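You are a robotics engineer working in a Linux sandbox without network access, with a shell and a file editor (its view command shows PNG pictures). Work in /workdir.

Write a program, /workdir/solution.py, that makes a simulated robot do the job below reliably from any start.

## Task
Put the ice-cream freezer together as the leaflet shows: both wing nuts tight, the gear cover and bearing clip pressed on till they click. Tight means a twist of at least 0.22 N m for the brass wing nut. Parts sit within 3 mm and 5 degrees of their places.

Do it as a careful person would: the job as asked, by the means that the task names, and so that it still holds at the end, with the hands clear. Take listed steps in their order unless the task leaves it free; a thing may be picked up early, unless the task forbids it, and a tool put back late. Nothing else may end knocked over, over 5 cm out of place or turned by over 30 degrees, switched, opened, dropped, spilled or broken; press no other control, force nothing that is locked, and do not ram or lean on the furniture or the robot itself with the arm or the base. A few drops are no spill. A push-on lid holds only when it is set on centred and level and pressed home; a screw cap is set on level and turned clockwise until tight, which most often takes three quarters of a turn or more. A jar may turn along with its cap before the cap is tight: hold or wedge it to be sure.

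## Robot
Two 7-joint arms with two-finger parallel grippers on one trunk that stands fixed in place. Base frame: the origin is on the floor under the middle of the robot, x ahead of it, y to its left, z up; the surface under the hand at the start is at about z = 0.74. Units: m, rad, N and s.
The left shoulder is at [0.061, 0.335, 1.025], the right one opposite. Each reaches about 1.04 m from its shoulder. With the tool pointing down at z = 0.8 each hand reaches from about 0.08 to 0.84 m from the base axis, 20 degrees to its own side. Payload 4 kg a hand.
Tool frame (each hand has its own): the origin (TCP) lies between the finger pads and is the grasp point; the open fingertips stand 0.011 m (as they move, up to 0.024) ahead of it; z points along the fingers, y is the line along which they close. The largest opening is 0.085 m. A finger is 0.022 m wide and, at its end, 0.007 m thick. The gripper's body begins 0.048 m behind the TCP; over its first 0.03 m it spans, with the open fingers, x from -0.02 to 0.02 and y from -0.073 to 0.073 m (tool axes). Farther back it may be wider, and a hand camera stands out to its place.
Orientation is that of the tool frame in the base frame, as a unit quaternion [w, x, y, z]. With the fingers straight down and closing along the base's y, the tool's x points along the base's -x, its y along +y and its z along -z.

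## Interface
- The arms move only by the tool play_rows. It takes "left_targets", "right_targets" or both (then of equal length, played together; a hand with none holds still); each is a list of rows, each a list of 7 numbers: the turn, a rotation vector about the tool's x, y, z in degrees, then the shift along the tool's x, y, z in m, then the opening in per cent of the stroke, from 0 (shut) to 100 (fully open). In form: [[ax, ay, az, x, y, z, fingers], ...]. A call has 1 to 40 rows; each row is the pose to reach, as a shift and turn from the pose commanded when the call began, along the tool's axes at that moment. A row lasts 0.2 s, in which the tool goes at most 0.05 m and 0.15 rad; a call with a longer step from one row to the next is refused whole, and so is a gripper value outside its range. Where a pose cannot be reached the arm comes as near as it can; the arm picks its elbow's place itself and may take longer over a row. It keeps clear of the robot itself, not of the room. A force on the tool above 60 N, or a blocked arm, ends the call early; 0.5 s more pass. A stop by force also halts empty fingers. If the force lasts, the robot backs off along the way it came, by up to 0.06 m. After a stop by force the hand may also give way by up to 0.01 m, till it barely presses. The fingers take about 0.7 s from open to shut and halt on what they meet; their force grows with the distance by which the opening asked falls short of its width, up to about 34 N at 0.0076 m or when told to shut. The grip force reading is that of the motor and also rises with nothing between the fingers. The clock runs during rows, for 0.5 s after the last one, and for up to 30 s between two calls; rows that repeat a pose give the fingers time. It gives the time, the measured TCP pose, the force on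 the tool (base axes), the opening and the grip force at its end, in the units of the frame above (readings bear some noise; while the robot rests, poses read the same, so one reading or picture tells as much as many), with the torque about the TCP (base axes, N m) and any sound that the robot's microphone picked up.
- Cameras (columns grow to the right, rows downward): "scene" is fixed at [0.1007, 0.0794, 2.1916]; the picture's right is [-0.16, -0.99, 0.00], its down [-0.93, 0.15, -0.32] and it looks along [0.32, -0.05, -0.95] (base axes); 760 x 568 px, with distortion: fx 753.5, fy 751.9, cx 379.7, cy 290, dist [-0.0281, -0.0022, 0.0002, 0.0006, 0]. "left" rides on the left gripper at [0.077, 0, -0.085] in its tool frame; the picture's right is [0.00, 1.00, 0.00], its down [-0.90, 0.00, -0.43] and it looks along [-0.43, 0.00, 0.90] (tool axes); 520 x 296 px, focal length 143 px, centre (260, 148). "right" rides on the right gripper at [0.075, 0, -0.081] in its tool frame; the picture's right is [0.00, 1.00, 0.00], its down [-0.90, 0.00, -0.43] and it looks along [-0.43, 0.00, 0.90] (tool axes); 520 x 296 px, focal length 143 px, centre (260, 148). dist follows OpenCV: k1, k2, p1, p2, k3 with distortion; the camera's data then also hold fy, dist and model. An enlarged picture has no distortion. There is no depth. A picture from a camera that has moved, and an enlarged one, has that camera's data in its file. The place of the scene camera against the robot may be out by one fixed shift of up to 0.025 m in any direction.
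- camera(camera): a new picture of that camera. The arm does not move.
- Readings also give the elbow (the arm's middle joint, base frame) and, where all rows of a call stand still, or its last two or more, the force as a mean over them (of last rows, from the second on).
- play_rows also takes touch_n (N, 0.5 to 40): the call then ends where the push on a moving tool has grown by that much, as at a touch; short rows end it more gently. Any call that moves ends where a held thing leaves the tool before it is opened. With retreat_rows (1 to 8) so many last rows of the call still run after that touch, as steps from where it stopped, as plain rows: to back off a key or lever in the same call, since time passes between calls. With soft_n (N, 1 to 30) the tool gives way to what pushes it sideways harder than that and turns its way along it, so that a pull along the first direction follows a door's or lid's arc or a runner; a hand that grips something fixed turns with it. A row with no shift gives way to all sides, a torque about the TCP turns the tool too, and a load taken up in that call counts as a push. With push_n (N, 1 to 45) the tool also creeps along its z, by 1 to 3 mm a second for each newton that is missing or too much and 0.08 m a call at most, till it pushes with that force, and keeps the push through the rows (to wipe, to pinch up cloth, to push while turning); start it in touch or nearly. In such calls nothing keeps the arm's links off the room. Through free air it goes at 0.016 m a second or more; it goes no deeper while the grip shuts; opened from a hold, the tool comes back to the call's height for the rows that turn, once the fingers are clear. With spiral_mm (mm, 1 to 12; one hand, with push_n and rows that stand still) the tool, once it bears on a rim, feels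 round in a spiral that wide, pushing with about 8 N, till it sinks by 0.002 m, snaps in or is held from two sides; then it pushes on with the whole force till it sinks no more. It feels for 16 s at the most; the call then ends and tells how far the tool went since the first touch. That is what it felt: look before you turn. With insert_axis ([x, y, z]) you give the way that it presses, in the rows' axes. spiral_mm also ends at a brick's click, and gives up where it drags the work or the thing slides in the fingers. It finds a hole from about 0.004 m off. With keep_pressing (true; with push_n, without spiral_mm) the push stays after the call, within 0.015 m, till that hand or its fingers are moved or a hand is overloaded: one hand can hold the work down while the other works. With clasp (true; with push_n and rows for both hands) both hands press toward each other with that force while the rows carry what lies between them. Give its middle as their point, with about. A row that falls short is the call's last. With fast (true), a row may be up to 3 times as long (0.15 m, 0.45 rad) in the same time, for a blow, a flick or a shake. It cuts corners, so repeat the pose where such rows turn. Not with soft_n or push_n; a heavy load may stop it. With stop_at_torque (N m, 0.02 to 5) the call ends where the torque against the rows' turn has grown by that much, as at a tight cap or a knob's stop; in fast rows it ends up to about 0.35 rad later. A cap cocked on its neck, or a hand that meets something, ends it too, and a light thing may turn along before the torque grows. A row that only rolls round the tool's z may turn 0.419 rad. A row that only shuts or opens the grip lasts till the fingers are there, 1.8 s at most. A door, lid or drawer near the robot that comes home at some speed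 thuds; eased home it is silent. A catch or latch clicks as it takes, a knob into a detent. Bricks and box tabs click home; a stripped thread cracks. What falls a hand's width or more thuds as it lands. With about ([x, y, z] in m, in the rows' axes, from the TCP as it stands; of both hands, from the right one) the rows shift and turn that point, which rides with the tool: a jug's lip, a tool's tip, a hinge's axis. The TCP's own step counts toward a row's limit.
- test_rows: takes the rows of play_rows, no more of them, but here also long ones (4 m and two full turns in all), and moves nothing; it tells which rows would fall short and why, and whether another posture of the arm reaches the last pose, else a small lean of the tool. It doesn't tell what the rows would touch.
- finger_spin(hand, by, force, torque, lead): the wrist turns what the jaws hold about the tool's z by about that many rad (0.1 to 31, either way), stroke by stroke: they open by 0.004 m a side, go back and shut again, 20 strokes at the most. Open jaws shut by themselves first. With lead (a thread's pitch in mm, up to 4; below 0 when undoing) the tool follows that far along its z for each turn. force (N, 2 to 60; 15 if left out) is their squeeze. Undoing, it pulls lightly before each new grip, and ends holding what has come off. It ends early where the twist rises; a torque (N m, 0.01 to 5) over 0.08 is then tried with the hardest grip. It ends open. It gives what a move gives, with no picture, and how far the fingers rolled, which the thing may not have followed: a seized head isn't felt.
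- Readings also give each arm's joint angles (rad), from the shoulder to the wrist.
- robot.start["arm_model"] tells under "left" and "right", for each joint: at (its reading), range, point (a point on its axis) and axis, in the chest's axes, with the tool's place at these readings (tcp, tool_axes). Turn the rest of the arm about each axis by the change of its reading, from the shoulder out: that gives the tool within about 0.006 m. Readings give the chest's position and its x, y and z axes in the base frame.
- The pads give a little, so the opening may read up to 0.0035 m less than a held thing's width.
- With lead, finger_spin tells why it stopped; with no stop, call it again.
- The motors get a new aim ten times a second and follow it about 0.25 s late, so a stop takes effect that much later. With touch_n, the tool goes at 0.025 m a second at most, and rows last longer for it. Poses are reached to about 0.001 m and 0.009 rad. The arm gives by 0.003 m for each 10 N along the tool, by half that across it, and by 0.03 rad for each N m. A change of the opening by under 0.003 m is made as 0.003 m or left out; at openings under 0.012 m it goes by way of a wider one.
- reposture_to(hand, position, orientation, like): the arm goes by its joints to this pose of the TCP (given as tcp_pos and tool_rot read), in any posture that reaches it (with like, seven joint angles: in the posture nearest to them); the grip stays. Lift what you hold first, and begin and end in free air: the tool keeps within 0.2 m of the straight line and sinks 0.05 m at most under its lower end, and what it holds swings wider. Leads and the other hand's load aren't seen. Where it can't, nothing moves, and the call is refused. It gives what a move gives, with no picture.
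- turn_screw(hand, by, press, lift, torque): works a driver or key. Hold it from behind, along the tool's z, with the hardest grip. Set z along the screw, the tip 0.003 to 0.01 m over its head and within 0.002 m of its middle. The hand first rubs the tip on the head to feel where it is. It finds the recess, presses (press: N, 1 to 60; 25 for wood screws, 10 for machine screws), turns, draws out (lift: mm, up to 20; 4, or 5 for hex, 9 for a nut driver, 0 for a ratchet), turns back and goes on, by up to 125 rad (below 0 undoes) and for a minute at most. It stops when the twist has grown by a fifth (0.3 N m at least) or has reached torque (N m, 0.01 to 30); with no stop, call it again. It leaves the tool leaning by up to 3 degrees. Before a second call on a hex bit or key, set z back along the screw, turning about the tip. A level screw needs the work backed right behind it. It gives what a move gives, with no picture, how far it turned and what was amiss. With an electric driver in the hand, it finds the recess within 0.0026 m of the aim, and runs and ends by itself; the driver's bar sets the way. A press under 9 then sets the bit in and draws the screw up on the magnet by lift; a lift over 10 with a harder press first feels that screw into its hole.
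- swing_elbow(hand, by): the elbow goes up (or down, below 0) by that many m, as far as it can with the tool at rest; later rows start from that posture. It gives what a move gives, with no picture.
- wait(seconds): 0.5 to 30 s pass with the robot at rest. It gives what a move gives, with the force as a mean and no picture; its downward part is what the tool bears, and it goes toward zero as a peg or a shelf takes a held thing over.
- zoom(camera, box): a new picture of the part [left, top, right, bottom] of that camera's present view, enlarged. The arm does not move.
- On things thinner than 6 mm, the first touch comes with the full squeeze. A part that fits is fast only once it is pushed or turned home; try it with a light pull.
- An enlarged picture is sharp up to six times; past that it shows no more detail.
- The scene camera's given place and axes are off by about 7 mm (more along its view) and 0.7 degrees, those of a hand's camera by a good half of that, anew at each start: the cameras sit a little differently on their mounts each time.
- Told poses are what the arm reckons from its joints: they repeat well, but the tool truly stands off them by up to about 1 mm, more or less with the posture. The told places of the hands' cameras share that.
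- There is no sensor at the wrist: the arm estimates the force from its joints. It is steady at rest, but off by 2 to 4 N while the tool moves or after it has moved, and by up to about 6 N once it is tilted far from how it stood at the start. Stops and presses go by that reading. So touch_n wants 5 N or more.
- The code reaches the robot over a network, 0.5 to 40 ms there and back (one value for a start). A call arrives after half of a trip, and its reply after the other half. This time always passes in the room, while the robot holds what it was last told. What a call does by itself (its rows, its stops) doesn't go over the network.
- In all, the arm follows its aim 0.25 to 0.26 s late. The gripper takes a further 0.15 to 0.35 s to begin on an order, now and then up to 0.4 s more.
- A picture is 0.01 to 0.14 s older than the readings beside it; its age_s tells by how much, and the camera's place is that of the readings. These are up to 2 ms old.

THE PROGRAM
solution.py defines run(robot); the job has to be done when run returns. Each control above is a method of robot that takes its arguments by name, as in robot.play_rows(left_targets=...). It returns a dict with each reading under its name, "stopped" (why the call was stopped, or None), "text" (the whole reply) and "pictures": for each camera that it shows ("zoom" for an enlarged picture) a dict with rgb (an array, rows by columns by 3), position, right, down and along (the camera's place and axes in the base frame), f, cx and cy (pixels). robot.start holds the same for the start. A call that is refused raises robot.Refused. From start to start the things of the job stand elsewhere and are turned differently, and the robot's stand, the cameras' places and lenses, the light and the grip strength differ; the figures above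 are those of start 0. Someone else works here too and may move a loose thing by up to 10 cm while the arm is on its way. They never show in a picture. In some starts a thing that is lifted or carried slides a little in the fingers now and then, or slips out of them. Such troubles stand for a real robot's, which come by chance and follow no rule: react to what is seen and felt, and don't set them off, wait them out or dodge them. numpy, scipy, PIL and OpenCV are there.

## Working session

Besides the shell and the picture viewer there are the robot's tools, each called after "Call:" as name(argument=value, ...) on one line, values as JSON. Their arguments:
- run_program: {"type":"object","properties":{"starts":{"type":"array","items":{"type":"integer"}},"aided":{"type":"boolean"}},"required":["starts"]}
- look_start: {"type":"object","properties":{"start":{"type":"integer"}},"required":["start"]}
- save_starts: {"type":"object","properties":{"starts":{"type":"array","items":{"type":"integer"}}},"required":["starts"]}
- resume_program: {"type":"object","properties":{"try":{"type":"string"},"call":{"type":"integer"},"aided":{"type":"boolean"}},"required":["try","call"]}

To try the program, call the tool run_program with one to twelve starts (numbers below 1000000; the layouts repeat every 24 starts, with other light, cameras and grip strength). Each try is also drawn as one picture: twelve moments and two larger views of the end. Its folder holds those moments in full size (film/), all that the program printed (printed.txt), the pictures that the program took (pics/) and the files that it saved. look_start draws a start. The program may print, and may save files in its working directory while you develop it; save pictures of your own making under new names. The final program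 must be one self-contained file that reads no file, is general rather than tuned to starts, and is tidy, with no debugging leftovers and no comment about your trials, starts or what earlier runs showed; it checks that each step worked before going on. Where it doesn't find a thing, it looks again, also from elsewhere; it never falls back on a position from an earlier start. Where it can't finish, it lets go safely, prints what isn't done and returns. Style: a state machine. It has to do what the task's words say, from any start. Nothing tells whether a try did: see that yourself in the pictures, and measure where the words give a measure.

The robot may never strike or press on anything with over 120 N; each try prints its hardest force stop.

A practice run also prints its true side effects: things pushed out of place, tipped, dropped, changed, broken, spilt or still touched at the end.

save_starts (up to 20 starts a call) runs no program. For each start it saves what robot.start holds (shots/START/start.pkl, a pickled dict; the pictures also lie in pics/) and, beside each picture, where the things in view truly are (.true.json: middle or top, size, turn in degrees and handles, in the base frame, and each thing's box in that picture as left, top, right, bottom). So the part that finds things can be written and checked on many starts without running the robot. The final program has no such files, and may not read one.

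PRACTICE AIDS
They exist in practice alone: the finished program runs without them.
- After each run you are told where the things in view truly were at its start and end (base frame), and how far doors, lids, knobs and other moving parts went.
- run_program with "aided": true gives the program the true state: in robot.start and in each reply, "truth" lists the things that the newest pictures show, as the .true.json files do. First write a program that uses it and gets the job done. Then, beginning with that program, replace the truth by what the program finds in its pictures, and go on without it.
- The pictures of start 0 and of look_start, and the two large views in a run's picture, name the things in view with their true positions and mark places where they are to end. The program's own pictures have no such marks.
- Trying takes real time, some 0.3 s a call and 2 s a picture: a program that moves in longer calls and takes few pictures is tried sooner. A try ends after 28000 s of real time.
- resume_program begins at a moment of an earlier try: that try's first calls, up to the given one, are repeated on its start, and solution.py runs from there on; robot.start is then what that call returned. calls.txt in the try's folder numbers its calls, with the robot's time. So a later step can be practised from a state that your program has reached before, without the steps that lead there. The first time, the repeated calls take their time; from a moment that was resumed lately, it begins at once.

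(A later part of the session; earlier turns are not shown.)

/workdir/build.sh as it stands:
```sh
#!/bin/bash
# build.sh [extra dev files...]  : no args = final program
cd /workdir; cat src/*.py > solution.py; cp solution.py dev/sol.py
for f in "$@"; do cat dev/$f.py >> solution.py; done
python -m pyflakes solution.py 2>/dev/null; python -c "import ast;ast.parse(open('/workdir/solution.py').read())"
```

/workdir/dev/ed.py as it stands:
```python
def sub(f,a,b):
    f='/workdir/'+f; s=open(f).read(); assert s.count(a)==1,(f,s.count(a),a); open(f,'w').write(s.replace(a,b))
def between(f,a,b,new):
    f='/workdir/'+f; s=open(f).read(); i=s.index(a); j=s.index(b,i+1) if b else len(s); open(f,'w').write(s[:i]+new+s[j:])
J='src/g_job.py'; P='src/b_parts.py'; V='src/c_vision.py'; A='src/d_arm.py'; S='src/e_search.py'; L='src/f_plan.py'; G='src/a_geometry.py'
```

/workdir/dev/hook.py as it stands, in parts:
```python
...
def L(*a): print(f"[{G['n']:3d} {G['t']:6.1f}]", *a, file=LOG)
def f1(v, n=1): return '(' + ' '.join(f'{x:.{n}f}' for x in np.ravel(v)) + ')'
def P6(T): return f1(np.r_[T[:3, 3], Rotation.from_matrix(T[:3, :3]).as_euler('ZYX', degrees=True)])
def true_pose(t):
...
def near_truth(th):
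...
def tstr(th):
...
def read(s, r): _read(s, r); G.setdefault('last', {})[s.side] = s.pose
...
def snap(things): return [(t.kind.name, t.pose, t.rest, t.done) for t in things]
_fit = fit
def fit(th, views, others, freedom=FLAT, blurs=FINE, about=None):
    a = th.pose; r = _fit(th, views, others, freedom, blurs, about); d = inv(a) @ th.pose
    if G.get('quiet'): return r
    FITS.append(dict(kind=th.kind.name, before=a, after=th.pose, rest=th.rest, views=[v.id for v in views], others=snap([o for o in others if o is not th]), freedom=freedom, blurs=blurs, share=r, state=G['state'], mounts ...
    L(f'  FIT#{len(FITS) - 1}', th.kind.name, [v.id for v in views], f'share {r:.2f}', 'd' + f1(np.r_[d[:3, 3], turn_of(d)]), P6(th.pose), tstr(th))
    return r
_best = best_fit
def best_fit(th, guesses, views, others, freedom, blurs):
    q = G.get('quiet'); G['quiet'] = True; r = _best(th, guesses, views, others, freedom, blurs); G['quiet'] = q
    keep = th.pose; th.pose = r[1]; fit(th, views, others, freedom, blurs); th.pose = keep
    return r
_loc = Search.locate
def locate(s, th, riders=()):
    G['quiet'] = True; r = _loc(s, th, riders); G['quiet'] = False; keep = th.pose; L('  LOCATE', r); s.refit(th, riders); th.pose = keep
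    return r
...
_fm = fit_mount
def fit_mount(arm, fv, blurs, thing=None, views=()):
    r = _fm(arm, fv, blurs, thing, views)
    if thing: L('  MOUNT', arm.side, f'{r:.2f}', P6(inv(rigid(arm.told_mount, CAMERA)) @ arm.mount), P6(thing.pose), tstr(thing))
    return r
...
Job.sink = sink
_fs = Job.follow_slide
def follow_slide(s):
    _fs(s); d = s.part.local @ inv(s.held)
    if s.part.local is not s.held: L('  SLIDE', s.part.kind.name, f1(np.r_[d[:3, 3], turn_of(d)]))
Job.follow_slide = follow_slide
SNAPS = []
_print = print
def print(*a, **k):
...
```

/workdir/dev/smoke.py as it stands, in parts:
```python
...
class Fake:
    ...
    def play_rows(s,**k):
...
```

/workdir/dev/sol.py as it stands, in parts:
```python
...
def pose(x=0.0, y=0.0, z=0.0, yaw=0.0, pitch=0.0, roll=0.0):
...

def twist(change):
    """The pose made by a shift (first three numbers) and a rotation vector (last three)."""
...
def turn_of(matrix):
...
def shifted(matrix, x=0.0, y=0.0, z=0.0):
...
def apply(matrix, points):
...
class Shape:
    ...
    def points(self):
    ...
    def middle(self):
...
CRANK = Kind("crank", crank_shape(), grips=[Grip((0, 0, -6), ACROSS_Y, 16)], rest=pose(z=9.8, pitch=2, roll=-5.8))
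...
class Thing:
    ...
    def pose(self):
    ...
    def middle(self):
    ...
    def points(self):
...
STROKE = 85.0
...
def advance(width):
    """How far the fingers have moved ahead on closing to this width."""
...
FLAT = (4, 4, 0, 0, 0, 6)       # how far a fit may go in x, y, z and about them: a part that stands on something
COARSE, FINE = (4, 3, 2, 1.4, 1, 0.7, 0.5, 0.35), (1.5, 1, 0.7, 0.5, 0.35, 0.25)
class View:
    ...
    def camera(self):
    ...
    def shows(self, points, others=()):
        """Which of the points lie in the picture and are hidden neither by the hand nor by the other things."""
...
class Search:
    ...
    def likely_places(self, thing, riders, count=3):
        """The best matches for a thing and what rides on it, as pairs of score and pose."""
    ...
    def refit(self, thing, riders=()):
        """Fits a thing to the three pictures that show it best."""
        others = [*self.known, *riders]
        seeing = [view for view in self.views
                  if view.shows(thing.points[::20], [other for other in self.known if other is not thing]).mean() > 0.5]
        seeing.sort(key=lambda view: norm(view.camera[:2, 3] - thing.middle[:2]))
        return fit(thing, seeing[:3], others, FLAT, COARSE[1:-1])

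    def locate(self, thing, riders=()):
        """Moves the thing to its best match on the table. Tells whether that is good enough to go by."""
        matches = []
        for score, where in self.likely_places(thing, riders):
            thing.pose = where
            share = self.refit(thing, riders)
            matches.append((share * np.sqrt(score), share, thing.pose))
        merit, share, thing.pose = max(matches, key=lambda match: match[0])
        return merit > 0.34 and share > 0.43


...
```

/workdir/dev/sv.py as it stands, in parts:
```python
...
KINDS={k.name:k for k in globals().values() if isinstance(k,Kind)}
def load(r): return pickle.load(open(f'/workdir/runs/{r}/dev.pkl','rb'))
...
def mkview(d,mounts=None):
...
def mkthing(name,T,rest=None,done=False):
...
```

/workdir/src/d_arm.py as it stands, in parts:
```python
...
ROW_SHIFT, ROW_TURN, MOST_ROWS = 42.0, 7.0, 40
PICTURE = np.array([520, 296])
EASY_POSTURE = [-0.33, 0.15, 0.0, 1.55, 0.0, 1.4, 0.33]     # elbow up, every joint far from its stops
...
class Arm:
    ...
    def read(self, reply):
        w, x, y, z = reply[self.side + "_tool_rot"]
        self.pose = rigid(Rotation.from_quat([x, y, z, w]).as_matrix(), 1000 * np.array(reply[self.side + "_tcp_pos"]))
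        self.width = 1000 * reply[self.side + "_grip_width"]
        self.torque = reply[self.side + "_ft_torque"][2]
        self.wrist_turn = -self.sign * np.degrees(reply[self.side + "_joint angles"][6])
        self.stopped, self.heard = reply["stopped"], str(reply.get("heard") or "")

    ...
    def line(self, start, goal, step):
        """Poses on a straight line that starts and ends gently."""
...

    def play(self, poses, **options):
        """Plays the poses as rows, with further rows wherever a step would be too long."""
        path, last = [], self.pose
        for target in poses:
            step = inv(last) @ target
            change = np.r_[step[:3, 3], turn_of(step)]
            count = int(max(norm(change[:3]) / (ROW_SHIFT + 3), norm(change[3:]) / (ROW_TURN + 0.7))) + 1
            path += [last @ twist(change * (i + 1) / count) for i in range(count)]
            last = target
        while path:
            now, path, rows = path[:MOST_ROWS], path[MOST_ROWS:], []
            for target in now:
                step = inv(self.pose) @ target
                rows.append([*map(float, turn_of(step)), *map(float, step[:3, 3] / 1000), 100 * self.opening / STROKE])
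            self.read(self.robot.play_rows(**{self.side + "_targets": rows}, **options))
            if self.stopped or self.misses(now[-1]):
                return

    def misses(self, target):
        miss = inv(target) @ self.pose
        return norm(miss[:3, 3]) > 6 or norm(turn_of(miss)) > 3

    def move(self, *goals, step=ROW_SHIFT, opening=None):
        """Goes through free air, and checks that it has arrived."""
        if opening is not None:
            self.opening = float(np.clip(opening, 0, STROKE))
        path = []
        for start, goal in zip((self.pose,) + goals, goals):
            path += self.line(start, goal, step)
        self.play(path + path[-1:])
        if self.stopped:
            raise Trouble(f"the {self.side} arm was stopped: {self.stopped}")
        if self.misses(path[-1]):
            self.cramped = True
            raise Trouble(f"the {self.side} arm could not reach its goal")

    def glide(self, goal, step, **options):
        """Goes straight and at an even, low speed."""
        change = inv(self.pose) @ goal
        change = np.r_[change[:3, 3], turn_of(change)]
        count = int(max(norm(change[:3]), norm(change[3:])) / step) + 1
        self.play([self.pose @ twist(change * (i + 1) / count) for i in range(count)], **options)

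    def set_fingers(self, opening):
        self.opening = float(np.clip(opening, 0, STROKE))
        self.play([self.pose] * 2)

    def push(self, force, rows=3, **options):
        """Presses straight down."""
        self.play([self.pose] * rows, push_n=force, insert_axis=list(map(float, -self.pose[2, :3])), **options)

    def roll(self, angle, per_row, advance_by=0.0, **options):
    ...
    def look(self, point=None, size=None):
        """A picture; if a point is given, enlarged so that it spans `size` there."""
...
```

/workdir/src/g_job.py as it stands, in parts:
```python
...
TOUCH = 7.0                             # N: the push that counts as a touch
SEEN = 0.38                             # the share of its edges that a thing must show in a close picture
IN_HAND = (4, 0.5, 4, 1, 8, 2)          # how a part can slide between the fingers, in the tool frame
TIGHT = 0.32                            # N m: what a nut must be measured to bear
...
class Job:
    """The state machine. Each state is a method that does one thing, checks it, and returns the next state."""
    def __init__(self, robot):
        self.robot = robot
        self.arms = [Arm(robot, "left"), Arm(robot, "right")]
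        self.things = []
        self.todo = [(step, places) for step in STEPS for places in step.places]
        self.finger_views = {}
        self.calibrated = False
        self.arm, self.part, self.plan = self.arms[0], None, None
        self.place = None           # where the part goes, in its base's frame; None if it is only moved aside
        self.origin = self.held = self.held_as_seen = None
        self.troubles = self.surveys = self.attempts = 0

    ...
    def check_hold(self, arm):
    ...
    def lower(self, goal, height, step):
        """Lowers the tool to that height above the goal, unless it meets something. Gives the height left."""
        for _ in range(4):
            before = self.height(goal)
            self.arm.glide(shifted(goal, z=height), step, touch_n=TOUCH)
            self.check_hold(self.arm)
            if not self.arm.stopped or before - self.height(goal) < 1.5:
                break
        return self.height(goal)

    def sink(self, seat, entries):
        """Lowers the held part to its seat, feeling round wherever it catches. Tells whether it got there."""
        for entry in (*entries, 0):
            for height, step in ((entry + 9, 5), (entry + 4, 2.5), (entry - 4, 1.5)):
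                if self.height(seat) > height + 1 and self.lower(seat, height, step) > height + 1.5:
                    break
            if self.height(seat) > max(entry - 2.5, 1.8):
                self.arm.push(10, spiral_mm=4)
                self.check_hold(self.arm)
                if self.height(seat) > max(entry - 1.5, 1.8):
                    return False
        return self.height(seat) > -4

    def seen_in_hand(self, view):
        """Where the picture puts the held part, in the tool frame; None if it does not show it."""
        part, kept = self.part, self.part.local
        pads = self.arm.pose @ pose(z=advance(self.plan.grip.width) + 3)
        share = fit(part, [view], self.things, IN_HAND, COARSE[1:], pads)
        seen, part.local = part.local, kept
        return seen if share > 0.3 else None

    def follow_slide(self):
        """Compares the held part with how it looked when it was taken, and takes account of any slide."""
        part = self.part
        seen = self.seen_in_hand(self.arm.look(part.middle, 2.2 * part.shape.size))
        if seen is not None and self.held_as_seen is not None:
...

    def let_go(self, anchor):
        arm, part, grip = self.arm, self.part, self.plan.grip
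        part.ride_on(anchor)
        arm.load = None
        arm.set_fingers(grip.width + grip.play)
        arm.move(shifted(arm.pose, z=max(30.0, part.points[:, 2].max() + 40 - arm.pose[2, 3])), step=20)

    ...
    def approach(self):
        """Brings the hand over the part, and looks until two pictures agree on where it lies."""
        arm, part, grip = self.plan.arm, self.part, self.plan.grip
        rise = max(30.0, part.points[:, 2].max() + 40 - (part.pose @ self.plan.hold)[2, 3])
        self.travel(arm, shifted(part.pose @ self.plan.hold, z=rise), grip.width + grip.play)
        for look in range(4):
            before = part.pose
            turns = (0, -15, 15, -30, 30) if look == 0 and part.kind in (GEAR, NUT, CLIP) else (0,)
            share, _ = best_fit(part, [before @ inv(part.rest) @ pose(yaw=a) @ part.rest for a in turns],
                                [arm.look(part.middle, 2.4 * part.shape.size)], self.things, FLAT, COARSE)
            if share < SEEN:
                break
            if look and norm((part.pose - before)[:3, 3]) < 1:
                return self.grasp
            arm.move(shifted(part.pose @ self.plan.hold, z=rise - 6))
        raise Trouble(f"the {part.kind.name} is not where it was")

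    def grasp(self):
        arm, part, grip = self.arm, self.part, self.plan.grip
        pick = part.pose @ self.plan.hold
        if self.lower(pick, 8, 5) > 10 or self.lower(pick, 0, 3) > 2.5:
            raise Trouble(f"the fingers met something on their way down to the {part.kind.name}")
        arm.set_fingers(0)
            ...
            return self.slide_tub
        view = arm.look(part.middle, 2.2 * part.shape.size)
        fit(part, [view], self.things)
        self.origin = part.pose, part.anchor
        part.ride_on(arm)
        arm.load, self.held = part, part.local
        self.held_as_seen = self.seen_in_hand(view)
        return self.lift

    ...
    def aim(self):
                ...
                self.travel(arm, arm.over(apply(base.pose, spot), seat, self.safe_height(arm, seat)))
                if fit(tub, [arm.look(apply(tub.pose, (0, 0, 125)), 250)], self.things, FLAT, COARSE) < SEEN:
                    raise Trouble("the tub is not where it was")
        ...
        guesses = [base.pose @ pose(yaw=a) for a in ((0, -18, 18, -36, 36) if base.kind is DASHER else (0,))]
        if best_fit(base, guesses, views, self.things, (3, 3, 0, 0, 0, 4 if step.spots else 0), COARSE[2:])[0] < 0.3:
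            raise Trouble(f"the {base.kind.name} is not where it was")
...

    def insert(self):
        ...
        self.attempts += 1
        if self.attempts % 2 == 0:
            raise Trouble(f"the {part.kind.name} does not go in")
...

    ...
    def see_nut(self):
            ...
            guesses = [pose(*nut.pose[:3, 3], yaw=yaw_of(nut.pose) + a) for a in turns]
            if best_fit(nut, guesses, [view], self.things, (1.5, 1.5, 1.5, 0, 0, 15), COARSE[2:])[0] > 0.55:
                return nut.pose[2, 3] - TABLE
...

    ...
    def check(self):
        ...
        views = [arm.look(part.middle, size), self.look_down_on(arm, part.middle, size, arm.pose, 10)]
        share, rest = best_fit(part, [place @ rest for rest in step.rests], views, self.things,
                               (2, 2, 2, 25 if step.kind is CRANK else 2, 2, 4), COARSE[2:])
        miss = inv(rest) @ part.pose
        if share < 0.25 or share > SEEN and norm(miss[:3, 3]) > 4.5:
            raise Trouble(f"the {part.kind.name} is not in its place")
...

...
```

```bash
cd /workdir; grep -h "push_n" runs/0*/log.txt | grep -o "stopped in row.*" | cut -c1-330 | sed -E 's/\{.*went[^]]*\]//' | sort | uniq -c | sort -rn | head; python dev/lg.py 013_start51 149 160 . 180; python dev/lg.py 013_start57 193 201 . 180
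```

```text
      8 stopped in row 3 (left hand): it sank and bears again, or is held from two sides; the commanded pose is now the measured one , 'stopped in row 3 (left hand)': 'it sank and bears again, or is held from two sides; the commanded pose is now the measured one'}
      2 stopped in row 3 (right hand): it sank and bears again, or is held from two sides; the commanded pose is now the measured one , 'stopped in row 3 (right hand)': 'it sank and bears again, or is held from two sides; the commanded pose is now the measured one'}
149 FIT#58 scraper [56] share 0.83 d(2.9 -0.1 3.4 0.2 -3.1 0) (620.3 75.6 991.8 -94.8 -3.2 0.2) TRUE (620 75 988) yaw -95 tilt 1
149 SLIDE scraper (1.0 -0.1 -0.8 -0.1 -1.4 0.4)
150 l 2r  (621.9 80.2 993.4 -94.6 -1.5 0.1) e(0.6 1.0 0.5) F(-2 -0 -1) Tz0.11 w14.3 J86,73,1321  
151 l 1r t (621.0 78.5 989.2 -94.1 -1.5 -0.1) e(-0.3 -0.7 -0.7) F(-1 0 -0) Tz0.26 w14.3 J86,72,1321  
152 l 2r t (622.3 79.3 985.0 -94.6 -1.2 -0.4) e(1.0 0.1 0.1) F(-1 1 1) Tz0.25 w14.3 J86,73,1318  
153 l 6r t (620.9 79.5 978.6 -94.1 -1.5 0.2) e(-0.4 0.3 1.7) F(-2) Tz0.05 w14.3 J83,72,1322  
154 l 3r {push_n: 10, spiral_mm: 4} (621.1 79.3 898.2 -94.1 -1.6 0.2) e(0.2 -0.2 -80.4) F(-1 2 1) Tz0.21 w14.3 J71,73,1307  
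155 l 1r t (621.1 79.2 895.8 -94.6 -1.3 -0.1) e(-0.2 0 -1.1) F(-1 -0 -1) Tz0.15 w14.3 J71,73,1304  
156 l 5r t (621.0 79.6 888.6 -94.6 -1.3 -0.3) e(-0.3 0.4 -0.3) F(-0) Tz0.24 w14.3 J70,73,1302  
157 l 1r t (621.3 79.3 885.1 -94.1 -0.9 0.3) e(0 0.1 0.2) F(-2 0 1) Tz0.25 w14.3 J70,72,1302  
158 l 3r t (621.6 79.0 880.0 -94.6 -1.5 0.2) e(0.3 -0.2 0.1) F(-2 0 -2) Tz0.15 w14.3 J69,73,1301  
159 l 6r t (621.5 79.1 877.4 -94.6 -1.5 0.2) e(0.2 -0.1 5.5) F(-3 2 0) Tz0.17 w14.3 J68,73,1300 TOUCH
160 l 4r t (621.9 78.8 877.2 -94.1 -1.2 -0.2) e(0.6 -0.4 5.3) F(-2 1 6) Tz0.16 w14.3 J69,72,1298  
160 SUNK scraper True 1.3 off (0.6 -0.4)
160 == release scraper
193 FIT#66 scraper [76] share 0.63 d(0.7 0.1 3.0 0.1 -6.7 -1.8) (627.1 -91.7 992.2 -99.2 -6.5 -0.2) TRUE (628 -91 989) yaw -98 tilt 0
193 SLIDE scraper (-0.9 -0.6 -1.8 -1.1 10.7 1.5)
194 l 4r  (629.1 -84.2 994.1 -96.6 -14.7 0.3) e(0.5 0.1 -0.8) F(-2 0 2) Tz-0.05 w14.4 J94,70,1246  
195 l 1r t (629.0 -84.4 992.4 -96.8 -14.7 0.5) e(0.4 -0.1 0.5) F(0 -2 2) Tz-0.09 w14.4 J94,71,1247  
196 l 3r t (628.1 -84.8 986.7 -96.4 -14.5 0.5) e(-0.5 -0.5 -0.2) F(-1 -0 1) Tz-0.05 w14.4 J92,71,1250  
197 l 6r t (628.7 -84.1 979.5 -96.4 -14.5 0.5) e(0.1 0.2 0.6) F(0 -0 1) Tz-0.15 w14.4 J91,72,1250  
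198 l 16r t (628.6 -84.3 973.1 -96.4 -14.5 0.5) e(0 0 69.2) F(-1 -1 2) Tz-0.12 w14.4 J90,72,1251 TOUCH
200 l 3r {push_n: 10, spiral_mm: 4} (628.2 -83.7 972.1 -95.8 -14.4 0.7) e(-0.3 0.3 -1.0) F(-2 -0 10) Tz-0.29 w14.4 J88,72,1255  {went: [-0.0003, 0.0006, -0.0008]}
200 SUNK scraper False 94.2 off (-0.4 0.6)
201 l 5r  (627.2 -84.2 988.6 -95.3 -14.3 0.5) e(-1.0 -0.5 -6.3) F(-2 -0 1) Tz-0.09 w14.4 J92,69,1253  
201 !! Trouble: the left arm could not reach its goal
201 == recover scraper
```

```bash
cd /workdir/dev; python - <<'E'
from ed import *
# ---- arm: commanded pose
sub(A,'''        self.width = 1000 * reply''','''        self.aim = self.pose        # what the arm is told to reach; it lies below the pose while the tool presses
        self.width = 1000 * reply''')
between(A,'    def play(self, poses','    def misses','''    def play(self, poses, **options):
        """Plays the poses as rows, with further rows wherever a step would be too long."""
        path, last = [], self.aim
        for target in poses:
            step = inv(last) @ target
            change = np.r_[step[:3, 3], turn_of(step)]
            count = int(max(norm(change[:3]) / (ROW_SHIFT + 1), norm(change[3:]) / (ROW_TURN + 0.3))) + 1
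            path += [last @ twist(change * (i + 1) / count) for i in range(count)]
            last = target
        while path:
            now, path, rows = path[:MOST_ROWS], path[MOST_ROWS:], []
            for target in now:
                step = inv(self.aim) @ target
                rows.append([*map(float, turn_of(step)), *map(float, step[:3, 3] / 1000), 100 * self.opening / STROKE])
            self.read(self.robot.play_rows(**{self.side + "_targets": rows}, **options))
            if self.stopped or self.misses(now[-1]):
                return

''')
sub(A,'''        return norm(miss[:3, 3]) > 6 or norm(turn_of(miss)) > 3
''','''        return norm(miss[:3, 3]) > 5 or norm(turn_of(miss)) > 1.2
''')
sub(A,'''        self.play(path + path[-1:])
        if self.stopped:''','''        self.play(path + path[-1:])
        if not self.stopped and self.misses(path[-1]) and norm(self.force) < 9:
            self.play(self.line(self.pose, goals[-1], step) + path[-1:])
        if self.stopped:''')
sub(A,'''        self.torque = reply[self.side + "_ft_torque"][2]
''','''        self.force, self.torque = np.array(reply[self.side + "_ft_force"]), reply[self.side + "_ft_torque"][2]
''')
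between(A,'    def glide','    def set_fingers','''    def glide(self, goal, step, **options):
        """Goes straight and at an even, low speed."""
        change = inv(self.aim) @ goal
        change = np.r_[change[:3, 3], turn_of(change)]
        count = int(max(norm(change[:3]), norm(change[3:])) / step) + 1
        self.play([self.aim @ twist(change * (i + 1) / count) for i in range(count)], **options)
        if not self.stopped and self.pose[2, 3] - goal[2, 3] > 2.5:
            self.aim = goal

''')
sub(A,'''        self.play([self.pose] * rows, push_n=force, insert_axis=list(map(float, -self.pose[2, :3])), **options)
''','''        self.play([self.aim] * rows, push_n=force, insert_axis=list(map(float, -self.pose[2, :3])), **options)
        if not self.stopped and self.force[2] > force / 2:
            self.aim = shifted(self.pose, z=-GIVE * self.force[2])
''')
sub(A,'''PICTURE = np.array''','''GIVE = 0.65                     # mm for each newton with which the tool presses down
PICTURE = np.array''')
# ---- vision
between(V,'def best_fit','def fit_mount','''def best_fit(thing, guesses, views, others, freedom=FLAT, blurs=COARSE, about=None):
    """Fits a thing from each of the poses, with a wide and a narrow catch, and keeps the best. Gives its share."""
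    results = []
    for guess, first in product(guesses, {0, max(len(blurs) - 5, 0)}):
        thing.pose = guess
        results.append((fit(thing, views, others, freedom, blurs[first:], about), thing.pose))
    share, thing.pose = max(results, key=lambda result: result[0])
    return share


''')
between(S,'        seeing = [view for view','    def locate','''        shown = {view: view.shows(thing.points[::20], [other for other in self.known if other is not thing]).mean()
                 for view in self.views}
        seeing = [view for view in self.views if shown[view] > 0.6 * max(shown.values())]
        seeing.sort(key=lambda view: norm(view.camera[:2, 3] - thing.middle[:2]))
        return best_fit(thing, [thing.pose], seeing[:3], others, FLAT, COARSE[1:-1])

''')
between(S,'        matches = []',None,'''        matches, kept = [], thing.pose
        for score, where in self.likely_places(thing, riders):
            thing.pose = where
            share = self.refit(thing, riders)
            matches.append((share * np.sqrt(score), share, thing.pose))
        merit, share, where = max(matches, key=lambda match: match[0])
        found = merit > 0.34 and share > 0.43
        thing.pose = where if found else kept
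        return found
''')
sub(S,'Moves the thing to its best match on the table. Tells whether that is good enough to go by.','Moves the thing to its best match on the table, if that is good enough to go by. Tells whether it is.')
# ---- job
sub(J,'IN_HAND = (4, 0.5, 4, 1, 8, 2)','IN_HAND = (1, 0.3, 2, 0.5, 3, 0.5)')
sub(J,'self.origin = self.held = self.held_as_seen = None','self.origin = None')
between(J,'        for _ in range(4):\n            before = self.height','    def let_go','''        for _ in range(4):
            before = self.height(goal)
            self.arm.glide(shifted(goal, z=height), step, touch_n=TOUCH)
            self.check_hold(self.arm)
            if self.height(goal) < height + 1.2 or before - self.height(goal) < 1:
                break
        return self.height(goal)

    def sink(self, seat, entries):
        """Lowers the held part to its seat, feeling round wherever it catches. Tells whether it got there."""
        for entry in (*entries, 0):
            for height, step in ((entry + 9, 5), (entry + 4, 2.5), (entry - 4, 1.5)):
                if self.height(seat) > height + 1 and self.lower(seat, height, step) > height + 1.5:
                    break
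            if self.height(seat) > max(entry - 2.5, 2):
                self.arm.push(10, spiral_mm=4)
                self.check_hold(self.arm)
                if self.height(seat) > max(entry - 1.5, 3):
                    return False
        return True

    def follow_slide(self):
        """Looks at the held part, and takes account of it if it has clearly slid or swung between the fingers."""
        arm, part = self.arm, self.part
        held, pads = part.pose, arm.pose @ pose(z=advance(self.plan.grip.width) + 3)
        views = [arm.look(part.middle, 2.2 * part.shape.size)]
        unmoved = fit(part, views, self.things, np.multiply(IN_HAND, 0.05), FINE[2:], pads)
        guesses = [shifted(pads @ pose(pitch=swing) @ inv(pads) @ held, z=-drop)
                   for drop, swing in product((0, 3, 6, 10, 15), (0, -7, 7, -15, 15))]
        if unmoved > 0.7 or best_fit(part, guesses, views, self.things, IN_HAND, FINE[1:], pads) < max(unmoved + 0.1, SEEN):
            part.pose = held

''')
sub(J,'''            share, _ = best_fit(part, [before @ inv(part.rest) @ pose(yaw=a) @ part.rest for a in turns],
                                [arm.look(part.middle, 2.4 * part.shape.size)], self.things, FLAT, COARSE)
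            if share < SEEN:''','''            guesses = [before @ inv(part.rest) @ pose(yaw=a) @ part.rest for a in turns]
            if best_fit(part, guesses, [arm.look(part.middle, 2.4 * part.shape.size)], self.things) < SEEN:''')
sub(J,'''        view = arm.look(part.middle, 2.2 * part.shape.size)
        fit(part, [view], self.things)
''','''        fit(part, [arm.look(part.middle, 2.2 * part.shape.size)], self.things)
''')
sub(J,'''        arm.load, self.held = part, part.local
        self.held_as_seen = self.seen_in_hand(view)
''','''        arm.load = part
''')
sub(J,'''                if fit(tub, [arm.look(apply(tub.pose, (0, 0, 125)), 250)], self.things, FLAT, COARSE) < SEEN:''','''                if best_fit(tub, [tub.pose], [arm.look(apply(tub.pose, (0, 0, 125)), 250)], self.things) < SEEN:''')
sub(J,'COARSE[2:])[0] < 0.3:','COARSE[2:]) < 0.3:')
sub(J,'COARSE[2:])[0] > 0.55:','COARSE[2:]) > 0.55:')
sub(J,'''        share, rest = best_fit(part, [place @ rest for rest in step.rests], views, self.things,
                               (2, 2, 2, 25 if step.kind is CRANK else 2, 2, 4), COARSE[2:])
        miss = inv(rest) @ part.pose
        if share < 0.25 or share > SEEN and norm(miss[:3, 3]) > 4.5:''','''        rests = [place @ rest for rest in step.rests]
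        share = best_fit(part, rests, views, self.things, (2, 2, 2, 25 if step.kind is CRANK else 2, 2, 4), COARSE[2:])
        if share < 0.25 or share > SEEN and min(norm((rest - part.pose)[:3, 3]) for rest in rests) > 4.5:''')
sub(J,'''        if self.attempts % 2 == 0:''','''        if self.attempts % 3 == 0:''')
# ---- hook
H='dev/hook.py'
between(H,'_best = best_fit','_loc = ','''_best = best_fit
def best_fit(th, guesses, views, others, freedom=FLAT, blurs=COARSE, about=None):
    q = G.get('quiet'); G['quiet'] = True; a = th.pose if len(guesses) == 0 else guesses[0]; r = _best(th, guesses, views, others, freedom, blurs, about); G['quiet'] = q
    if not q: note(th, a, views, others, freedom, blurs, r)
    return r
''')
between(H,'def fit(th, views','_best = ','''def note(th, a, views, others, freedom, blurs, r):
    d = inv(a) @ th.pose
    FITS.append(dict(kind=th.kind.name, before=a, after=th.pose, rest=th.rest, views=[v.id for v in views], others=snap([o for o in others if o is not th]), freedom=freedom, blurs=blurs, share=r, state=G['state'], mounts={x.side: x.mount for x in G['job'].arms}))
    L(f'  FIT#{len(FITS) - 1}', th.kind.name, [v.id for v in views], f'share {r:.2f}', 'd' + f1(np.r_[d[:3, 3], turn_of(d)]), P6(th.pose), tstr(th))
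def fit(th, views, others, freedom=FLAT, blurs=FINE, about=None):
    a = th.pose; r = _fit(th, views, others, freedom, blurs, about)
    if not G.get('quiet'): note(th, a, views, others, freedom, blurs, r)
    return r
''')
between(H,'def follow_slide','Job.follow_slide','''def follow_slide(s):
    a = s.part.pose; t0 = time.process_time(); _fs(s); d = inv(a) @ s.part.pose; t = near_truth(s.part)
    tr = '' if t is None else f"true {f1(true_pose(t)[:3, 3] - a[:3, 3], 0)} tilt {t['tilt']}"
    L('  SLIDE' if norm(d - np.eye(4)) > 1e-6 else '  held', s.part.kind.name, f1(np.r_[(s.part.pose - a)[:3, 3], turn_of(d)]), tr, f'cpu {time.process_time() - t0:.1f}')
''')
E
cd ..; ./build.sh hook; grep -n "_fit(" src/*.py | cut -c1-170
```

```text
src/c_vision.py:123:def best_fit(thing, guesses, views, others, freedom=FLAT, blurs=COARSE, about=None):
src/e_search.py:110:        return best_fit(thing, [thing.pose], seeing[:3], others, FLAT, COARSE[1:-1])
src/g_job.py:132:        if unmoved > 0.7 or best_fit(part, guesses, views, self.things, IN_HAND, FINE[1:], pads) < max(unmoved + 0.1, SEEN):
src/g_job.py:218:            best_fit(tub, turned(tub.pose, (0, -10, 10)), views, (), FLAT, COARSE[:4])
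src/g_job.py:290:            if best_fit(part, guesses, [arm.look(part.middle, 2.4 * part.shape.size)], self.things) < SEEN:
src/g_job.py:346:                if best_fit(tub, [tub.pose], [arm.look(apply(tub.pose, (0, 0, 125)), 250)], self.things) < SEEN:
src/g_job.py:350:        if best_fit(base, guesses, views, self.things, (3, 3, 0, 0, 0, 4 if step.spots else 0), COARSE[2:]) < 0.3:
src/g_job.py:424:            if best_fit(nut, guesses, [view], self.things, (1.5, 1.5, 1.5, 0, 0, 15), COARSE[2:]) > 0.55:
src/g_job.py:492:        share = best_fit(part, rests, views, self.things, (2, 2, 2, 25 if step.kind is CRANK else 2, 2, 4), COARSE[2:])
```

```bash
cd /workdir/dev; python - <<'E'
from ed import *
sub(A,'''        if not self.stopped and self.misses(path[-1]) and norm(self.force) < 9:
            self.play(self.line(self.pose, goals[-1], step) + path[-1:])''','''        if not self.stopped and self.misses(path[-1]) and norm((self.pose - path[-1])[:3, 3]) < 25 and norm(self.force) < 9:
            self.play(path[-1:] * 2)''')
E
cd ..; ./build.sh hook; cat > dev/slidetest.py <<'E'
import sys,time; sys.path.insert(0,'/workdir/dev')
from sv import *
import types
for r in sys.argv[1:]:
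    D=load(r); last=None
    for i,F in enumerate(D['fits']):
        if F['state']!='insert' or tuple(F['freedom'])[0] not in (4,0.05): continue
        v=mkview(D['views'][F['views'][0]],F['mounts']); others=[mkthing(*o) for o in F['others']]
        arm=types.SimpleNamespace(pose=v.tool,look=lambda *a:v); k=KINDS[F['kind']]
        job=types.SimpleNamespace(arm=arm,things=others,plan=types.SimpleNamespace(grip=k.grips[0])); o=f"{r} f{i} {k.name[-7:]:8s}"; t0=time.time()
        pads=v.tool@pose(z=advance(k.grips[0].width)+3)
        for drop,sw in ((0,0),(2,0),(4,0),(8,0),(0,5),(3,-10)):
            job.part=mkthing(F['kind'],pads@pose(pitch=-sw)@inv(pads)@shifted(F['before'],z=drop),F['rest']); a=job.part.pose
            if not drop and not sw: o+=' s%.2f'%fit(job.part,[v],others,np.multiply(IN_HAND,.05),FINE[2:],pads); job.part.pose=a
            Job.follow_slide(job); P=k.shape.points
            o+=' %s%.1f'%('=' if norm(a-job.part.pose)<1e-6 else '*',norm(apply(job.part.pose,P)-apply(F['before'],P),axis=1).max())
        print(o,'%.0fs'%(time.time()-t0),flush=True)
E
python dev/slidetest.py 013_start49 013_start51 013_start57 013_start48
```

```text
013_start49 f23 ylinder  s0.61 =0.0 *1.0 *1.0 *1.0 *1.0 *6.3 4s
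013_start49 f31 dasher   s0.64 =0.0 =2.0 *0.8 *0.8 *0.8 *2.9 7s
013_start49 f54 scraper  s0.72 =0.0 *2.1 *2.4 *2.4 =7.8 *1.7 2s
013_start51 f22 ylinder  s0.60 =0.0 *1.5 *1.5 *1.5 *1.5 *4.0 4s
013_start51 f50 dasher   s0.71 =0.0 =2.0 *1.7 *1.7 *1.7 *1.7 5s
013_start51 f58 scraper  s0.81 =0.0 *1.8 *1.8 *1.8 =7.7 *1.7 2s
013_start51 f140 scraper  s0.80 =0.0 *1.4 *1.4 *1.4 *1.3 *1.4 3s
013_start51 f143 scraper  s0.51 *45.4 *45.4 *48.7 *48.2 *29.3 *49.1 3s
013_start57 f22 ylinder  s0.67 =0.0 =2.0 *0.7 *0.7 *0.7 *0.7 3s
013_start57 f30 dasher   s0.75 =0.0 =2.0 =4.0 *0.9 *0.9 *4.5 5s
013_start57 f66 scraper  s0.71 =0.0 =2.0 *6.5 *0.7 =8.1 *0.5 2s
013_start48 f40 ylinder  s0.67 =0.0 =2.0 *1.1 *1.1 *0.7 *0.7 3s
013_start48 f48 dasher   s0.75 =0.0 =2.0 =4.0 *1.3 *1.3 *1.2 4s
013_start48 f56 scraper  s0.77 =0.0 *1.2 *1.1 *1.1 *1.2 *1.1 2s
013_start48 f78 scraper  s0.69 =0.0 =2.0 *1.7 *1.8 *37.0 *1.8 3s
013_start48 f100 scraper  s0.71 =0.0 =2.0 *1.3 *1.2 *1.1 *1.1 2s
013_start48 f103 scraper  s0.46 *3.4 *3.3 *3.4 *3.4 *3.3 *3.3 3s
```

```bash
cd /workdir/dev; python - <<'E'
from ed import *
sub(J,'''        if unmoved > 0.7 or best_fit(part, guesses, views, self.things, IN_HAND, FINE[1:], pads) < max(unmoved + 0.1, SEEN):''','''        clearly = 0.04 if self.attempts else 0.09
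        if best_fit(part, guesses, views, self.things, IN_HAND, FINE[1:], pads) < max(unmoved + clearly, SEEN):''')
E
cd ..; ./build.sh hook
```

```text
(no output)
```

Call:
run_program(starts=[48,49,51,52,57,64], aided=true)

```text
start 48: the program ran to its end; ended at 1642 s after 1033 calls; force stops 0; side effects: none; picture: runs/014_start48/film.png
truly, at the start (base frame, m): wooden freezer tub middle [0.67, 0.03, 0.827], turned 1.0 degrees; cream cylinder middle [0.762, 0.218, 0.802], turned 106.0 degrees; dasher middle [0.544, 0.213, 0.82], turned -73.0 degrees; white scraper middle [0.656, 0.346, 0.804], turned -103.0 degrees; white scraper middle [0.672, 0.412, 0.804], turned 77.0 degrees; cylinder lid middle [0.492, 0.398, 0.749], turned -170.0 degrees; blue gear frame middle [0.661, -0.281, 0.76], turned -92.0 degrees; black spacer middle [0.513, -0.013, 0.753], turned 69.0 degrees; black spacer middle [0.797, 0.32, 0.753], turned -106.0 degrees; brass crown gear middle [0.445, 0.057, 0.751], turned -50.0 degrees; freezer crank middle [0.5, -0.183, 0.751], turned 131.0 degrees; brass wing nut middle [0.709, -0.488, 0.751], turned -36.0 degrees; brass wing nut middle [0.474, -0.428, 0.751], turned 68.0 degrees; blue gear cover middle [0.66, -0.134, 0.754], turned -77.0 degrees; black bearing clip middle [0.538, -0.358, 0.75], turned 62.0 degrees; drying stand middle [0.664, 0.379, 0.792], turned -103.0 degrees
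truly, at the end (base frame, m): wooden freezer tub middle [0.647, 0.115, 0.827], turned 76.0 degrees; cream cylinder middle [0.647, 0.115, 0.814], turned 95.0 degrees; dasher middle [0.646, 0.116, 0.836], turned -93.0 degrees; white scraper middle [0.647, 0.141, 0.82], turned 87.0 degrees; white scraper middle [0.644, 0.09, 0.82], turned -93.0 degrees; cylinder lid middle [0.646, 0.116, 0.88], turned 119.0 degrees; blue gear frame middle [0.612, 0.123, 0.911], turned 76.0 degrees; black spacer middle [0.67, 0.211, 0.878], turned 174.0 degrees; black spacer middle [0.623, 0.018, 0.878], turned -133.0 degrees; brass crown gear middle [0.646, 0.115, 0.91], turned -4.0 degrees; freezer crank middle [0.554, 0.14, 0.892], turned 76.0 degrees; brass wing nut middle [0.671, 0.211, 0.91], turned -73.0 degrees; brass wing nut middle [0.623, 0.019, 0.91], turned 89.0 degrees; blue gear cover middle [0.638, -0.008, 0.754], turned 14.0 degrees; black bearing clip middle [0.538, -0.358, 0.75], turned 62.0 degrees; drying stand middle [0.664, 0.379, 0.792], turned -103.0 degrees
Not done: gear cover, bearing clip
left 2 t 1642.0

start 49: the program ran to its end; ended at 1522 s after 976 calls; force stops 0; side effects: none; picture: runs/014_start49/film.png
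truly, at the start (base frame, m): wooden freezer tub middle [0.6, 0.03, 0.827], turned -90.0 degrees; cream cylinder middle [0.759, 0.172, 0.802], turned 95.0 degrees; dasher middle [0.559, 0.231, 0.82], turned 154.0 degrees; white scraper middle [0.731, 0.33, 0.804], turned -74.0 degrees; white scraper middle [0.712, 0.395, 0.804], turned 106.0 degrees; cylinder lid middle [0.541, 0.371, 0.749], turned -2.0 degrees; blue gear frame middle [0.627, -0.232, 0.76], turned 85.0 degrees; black spacer middle [0.437, 0.346, 0.753], turned -58.0 degrees; black spacer middle [0.47, 0.288, 0.753], turned 168.0 degrees; brass crown gear middle [0.44, 0.009, 0.751], turned 60.0 degrees; freezer crank middle [0.455, -0.225, 0.751], turned 161.0 degrees; brass wing nut middle [0.47, -0.08, 0.751], turned -54.0 degrees; brass wing nut middle [0.766, -0.381, 0.751], turned -103.0 degrees; blue gear cover middle [0.761, -0.003, 0.754], turned -51.0 degrees; black bearing clip middle [0.846, -0.146, 0.75], turned -115.0 degrees; drying stand middle [0.721, 0.363, 0.792], turned -74.0 degrees
truly, at the end (base frame, m): wooden freezer tub middle [0.59, 0.012, 0.827], turned -103.0 degrees; cream cylinder middle [0.59, 0.012, 0.814], turned -8.0 degrees; dasher middle [0.59, 0.011, 0.836], turned 77.0 degrees; white scraper middle [0.585, -0.013, 0.82], turned -103.0 degrees; white scraper middle [0.596, 0.036, 0.82], turned 77.0 degrees; cylinder lid middle [0.591, 0.012, 0.88], turned -44.0 degrees; blue gear frame middle [0.625, 0.004, 0.911], turned -103.0 degrees; black spacer middle [0.567, -0.085, 0.878], turned 170.0 degrees; black spacer middle [0.612, 0.108, 0.878], turned 153.0 degrees; brass crown gear middle [0.44, 0.009, 0.751], turned 60.0 degrees; freezer crank middle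 [0.455, -0.225, 0.751], turned 161.0 degrees; brass wing nut middle [0.612, 0.108, 0.91], turned 31.0 degrees; brass wing nut middle [0.567, -0.084, 0.91], turned -105.0 degrees; blue gear cover middle [0.761, -0.003, 0.754], turned -51.0 degrees; black bearing clip middle [0.846, -0.146, 0.75], turned -115.0 degrees
Not done: crown gear, crank, gear cover, bearing clip
left 4 t 1521.7

start 51: the program ran to its end; ended at 1455 s after 907 calls; force stops 0; side effects: none; picture: runs/014_start51/film.png
truly, at the start (base frame, m): wooden freezer tub middle [0.623, 0.1, 0.827], turned -95.0 degrees; cream cylinder middle [0.717, 0.301, 0.802], turned 108.0 degrees; dasher middle [0.567, 0.321, 0.82], turned 33.0 degrees; white scraper middle [0.731, 0.408, 0.804], turned -77.0 degrees; white scraper middle [0.715, 0.474, 0.804], turned 103.0 degrees; cylinder lid middle [0.506, 0.477, 0.749], turned -98.0 degrees; blue gear frame middle [0.691, -0.162, 0.76], turned -98.0 degrees; black spacer middle [0.452, 0.195, 0.753], turned 12.0 degrees; black spacer middle [0.445, 0.284, 0.753], turned -130.0 degrees; brass crown gear middle [0.468, 0.068, 0.751], turned -22.0 degrees; freezer crank middle [0.502, -0.195, 0.751], turned 143.0 degrees; brass wing nut middle [0.832, -0.128, 0.751], turned 155.0 degrees; brass wing nut middle [0.64, -0.442, 0.751], turned 23.0 degrees; blue gear cover middle [0.799, 0.163, 0.754], turned 161.0 degrees; black bearing clip middle [0.81, 0.0, 0.75], turned 111.0 degrees
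truly, at the end (base frame, m): wooden freezer tub middle [0.616, 0.096, 0.827], turned -106.0 degrees; cream cylinder middle [0.617, 0.096, 0.814], turned 76.0 degrees; dasher middle [0.616, 0.095, 0.836], turned 74.0 degrees; white scraper middle [0.624, 0.119, 0.82], turned 74.0 degrees; cylinder lid middle [0.616, 0.096, 0.88], turned -166.0 degrees; blue gear frame middle [0.652, 0.087, 0.911], turned -106.0 degrees; black spacer middle [0.589, 0.002, 0.878], turned -32.0 degrees; black spacer middle [0.642, 0.192, 0.878], turned -147.0 degrees; brass crown gear middle [0.468, 0.068, 0.751], turned -22.0 degrees; freezer crank middle [0.502, -0.195, 0.751], turned 143.0 degrees; brass wing nut middle [0.643, 0.192, 0.91], turned 92.0 degrees; brass wing nut middle [0.59, 0.001, 0.91], turned 72.0 degrees; blue gear cover middle [0.799, 0.163, 0.754], turned 161.0 degrees; black bearing clip middle [0.81, 0.0, 0.75], turned 111.0 degrees
Not done: crown gear, crank, gear cover, bearing clip
left 4 t 1454.8

start 52: the program ran to its end; ended at 774 s after 421 calls; force stops 0; side effects: none; picture: runs/014_start52/film.png
truly, at the start (base frame, m): wooden freezer tub middle [0.596, 0.062, 0.827], turned -91.0 degrees; cream cylinder middle [0.78, 0.024, 0.802], turned 46.0 degrees; dasher middle [0.496, 0.267, 0.82], turned 61.0 degrees; white scraper middle [0.66, 0.4, 0.804], turned -111.0 degrees; white scraper middle [0.684, 0.463, 0.804], turned 69.0 degrees; cylinder lid middle [0.508, 0.467, 0.749], turned 114.0 degrees; blue gear frame middle [0.69, -0.203, 0.76], turned -86.0 degrees; black spacer middle [0.586, 0.239, 0.753], turned -91.0 degrees; black spacer middle [0.792, 0.228, 0.753], turned -180.0 degrees; brass crown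 gear middle [0.501, -0.355, 0.751], turned 155.0 degrees; freezer crank middle [0.53, -0.166, 0.751], turned 179.0 degrees; brass wing nut middle [0.699, -0.39, 0.751], turned -20.0 degrees; brass wing nut middle [0.504, -0.437, 0.751], turned 117.0 degrees; blue gear cover middle [0.718, -0.119, 0.754], turned -103.0 degrees; black bearing clip middle [0.81, -0.197, 0.75], turned -177.0 degrees
truly, at the end (base frame, m): wooden freezer tub middle [0.595, 0.063, 0.827], turned -91.0 degrees; cream cylinder middle [0.595, 0.063, 0.814], turned 55.0 degrees; dasher middle [0.597, 0.062, 0.836], turned 94.0 degrees; white scraper middle [0.596, 0.087, 0.82], turned 94.0 degrees; white scraper middle [0.587, 0.309, 0.748], turned 3.0 degrees; cylinder lid middle [0.508, 0.467, 0.749], turned 114.0 degrees; blue gear frame middle [0.69, -0.203, 0.76], turned -86.0 degrees; black spacer middle [0.586, 0.239, 0.753], turned -91.0 degrees; black spacer middle [0.792, 0.228, 0.753], turned -180.0 degrees; brass crown gear middle [0.501, -0.355, 0.751], turned 155.0 degrees; freezer crank middle [0.53, -0.166, 0.751], turned 179.0 degrees; brass wing nut middle [0.699, -0.39, 0.751], turned -20.0 degrees; brass wing nut middle [0.504, -0.437, 0.751], turned 117.0 degrees; blue gear cover middle [0.718, -0.119, 0.754], turned -103.0 degrees; black bearing clip middle [0.81, -0.197, 0.75], turned -177.0 degrees; drying stand middle [0.672, 0.432, 0.792], turned -110.0 degrees
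Not done: scraper, lid, spacer, spacer, gear frame, wing nut, wing nut, crown gear, crank, gear cover, bearing clip
left 11 t 774.0

start 57: the program ran to its end; ended at 1776 s after 1156 calls; force stops 0; side effects: none; picture: runs/014_start57/film.png
truly, at the start (base frame, m): wooden freezer tub middle [0.629, -0.069, 0.827], turned -97.0 degrees; cream cylinder middle [0.859, 0.298, 0.802], turned -61.0 degrees; dasher middle [0.623, 0.126, 0.82], turned 158.0 degrees; white scraper middle [0.708, 0.275, 0.804], turned -72.0 degrees; white scraper middle [0.687, 0.339, 0.804], turned 108.0 degrees; cylinder lid middle [0.567, 0.273, 0.749], turned 61.0 degrees; blue gear frame middle [0.699, -0.364, 0.76], turned -90.0 degrees; black spacer middle [0.494, -0.078, 0.753], turned 85.0 degrees; black spacer middle [0.732, 0.151, 0.753], turned 23.0 degrees; brass crown gear middle [0.446, -0.198, 0.751], turned 64.0 degrees; freezer crank middle [0.553, -0.331, 0.751], turned 169.0 degrees; brass wing nut middle [0.674, -0.551, 0.751], turned 152.0 degrees; brass wing nut middle [0.797, -0.557, 0.751], turned 77.0 degrees; blue gear cover middle [0.808, -0.011, 0.754], turned -175.0 degrees; black bearing clip middle [0.55, -0.495, 0.75], turned 33.0 degrees
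truly, at the end (base frame, m): wooden freezer tub middle [0.611, -0.062, 0.827], turned -109.0 degrees; cream cylinder middle [0.611, -0.063, 0.814], turned -131.0 degrees; dasher middle [0.612, -0.064, 0.836], turned 72.0 degrees; white scraper middle [0.604, -0.087, 0.82], turned -108.0 degrees; white scraper middle [0.62, -0.04, 0.82], turned 72.0 degrees; cylinder lid middle [0.611, -0.063, 0.88], turned -3.0 degrees; blue gear frame middle [0.646, -0.074, 0.911], turned -109.0 degrees; black spacer middle [0.579, -0.156, 0.878], turned 10.0 degrees; black spacer middle [0.643, 0.032, 0.878], turned 24.0 degrees; brass crown gear middle [0.612, -0.063, 0.91], turned 72.0 degrees; freezer crank middle [0.702, -0.094, 0.892], turned -109.0 degrees; brass wing nut middle [0.579, -0.156, 0.91], turned 89.0 degrees; brass wing nut middle [0.643, 0.032, 0.91], turned 91.0 degrees; blue gear cover middle [0.61, -0.062, 0.941], turned -166.0 degrees; black bearing clip middle [0.55, -0.495, 0.75], turned 33.0 degrees
Not done: gear cover, bearing clip
left 2 t 1776.5

start 64: the program ran to its end; ended at 732 s after 401 calls; force stops 0; side effects: none; picture: runs/014_start64/film.png
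truly, at the start (base frame, m): wooden freezer tub middle [0.559, -0.006, 0.827], turned 177.0 degrees; cream cylinder middle [0.807, 0.271, 0.802], turned -26.0 degrees; dasher middle [0.634, 0.149, 0.82], turned 177.0 degrees; white scraper middle [0.645, 0.23, 0.804], turned -85.0 degrees; white scraper middle [0.639, 0.297, 0.804], turned 95.0 degrees; cylinder lid middle [0.522, 0.293, 0.749], turned -157.0 degrees; blue gear frame middle [0.858, -0.42, 0.76], turned -61.0 degrees; black spacer middle [0.748, -0.101, 0.753], turned 32.0 degrees; black spacer middle [0.62, 0.375, 0.753], turned 50.0 degrees; brass crown gear middle [0.561, -0.167, 0.751], turned -84.0 degrees; freezer crank middle [0.53, -0.338, 0.751], turned 169.0 degrees; brass wing nut middle [0.443, -0.151, 0.751], turned -30.0 degrees; brass wing nut middle [0.611, -0.464, 0.751], turned 82.0 degrees; blue gear cover middle [0.709, -0.19, 0.754], turned 148.0 degrees; black bearing clip middle [0.799, -0.212, 0.75], turned 126.0 degrees; drying stand middle [0.642, 0.263, 0.792], turned -85.0 degrees
truly, at the end (base frame, m): wooden freezer tub middle [0.543, -0.014, 0.827], turned 178.0 degrees; cream cylinder middle [0.543, -0.015, 0.814], turned -89.0 degrees; dasher middle [0.544, -0.016, 0.836], turned 178.0 degrees; white scraper middle [0.569, -0.017, 0.82], turned -2.0 degrees; white scraper middle [0.519, -0.014, 0.82], turned 178.0 degrees; cylinder lid middle [0.522, 0.293, 0.749], turned -157.0 degrees; blue gear frame middle [0.858, -0.42, 0.76], turned -61.0 degrees; black spacer middle [0.748, -0.101, 0.753], turned 32.0 degrees; black spacer middle [0.62, 0.375, 0.753], turned 50.0 degrees; brass crown gear middle [0.561, -0.167, 0.751], turned -84.0 degrees; freezer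 crank middle [0.53, -0.338, 0.751], turned 169.0 degrees; brass wing nut middle [0.443, -0.151, 0.751], turned -30.0 degrees; brass wing nut middle [0.611, -0.464, 0.751], turned 82.0 degrees; blue gear cover middle [0.709, -0.19, 0.754], turned 148.0 degrees; black bearing clip middle [0.799, -0.212, 0.75], turned 126.0 degrees; drying stand middle [0.642, 0.263, 0.792], turned -85.0 degrees
Not done: scraper, lid, spacer, spacer, gear frame, wing nut, wing nut, crown gear, crank, gear cover, bearing clip
left 11 t 731.8
```

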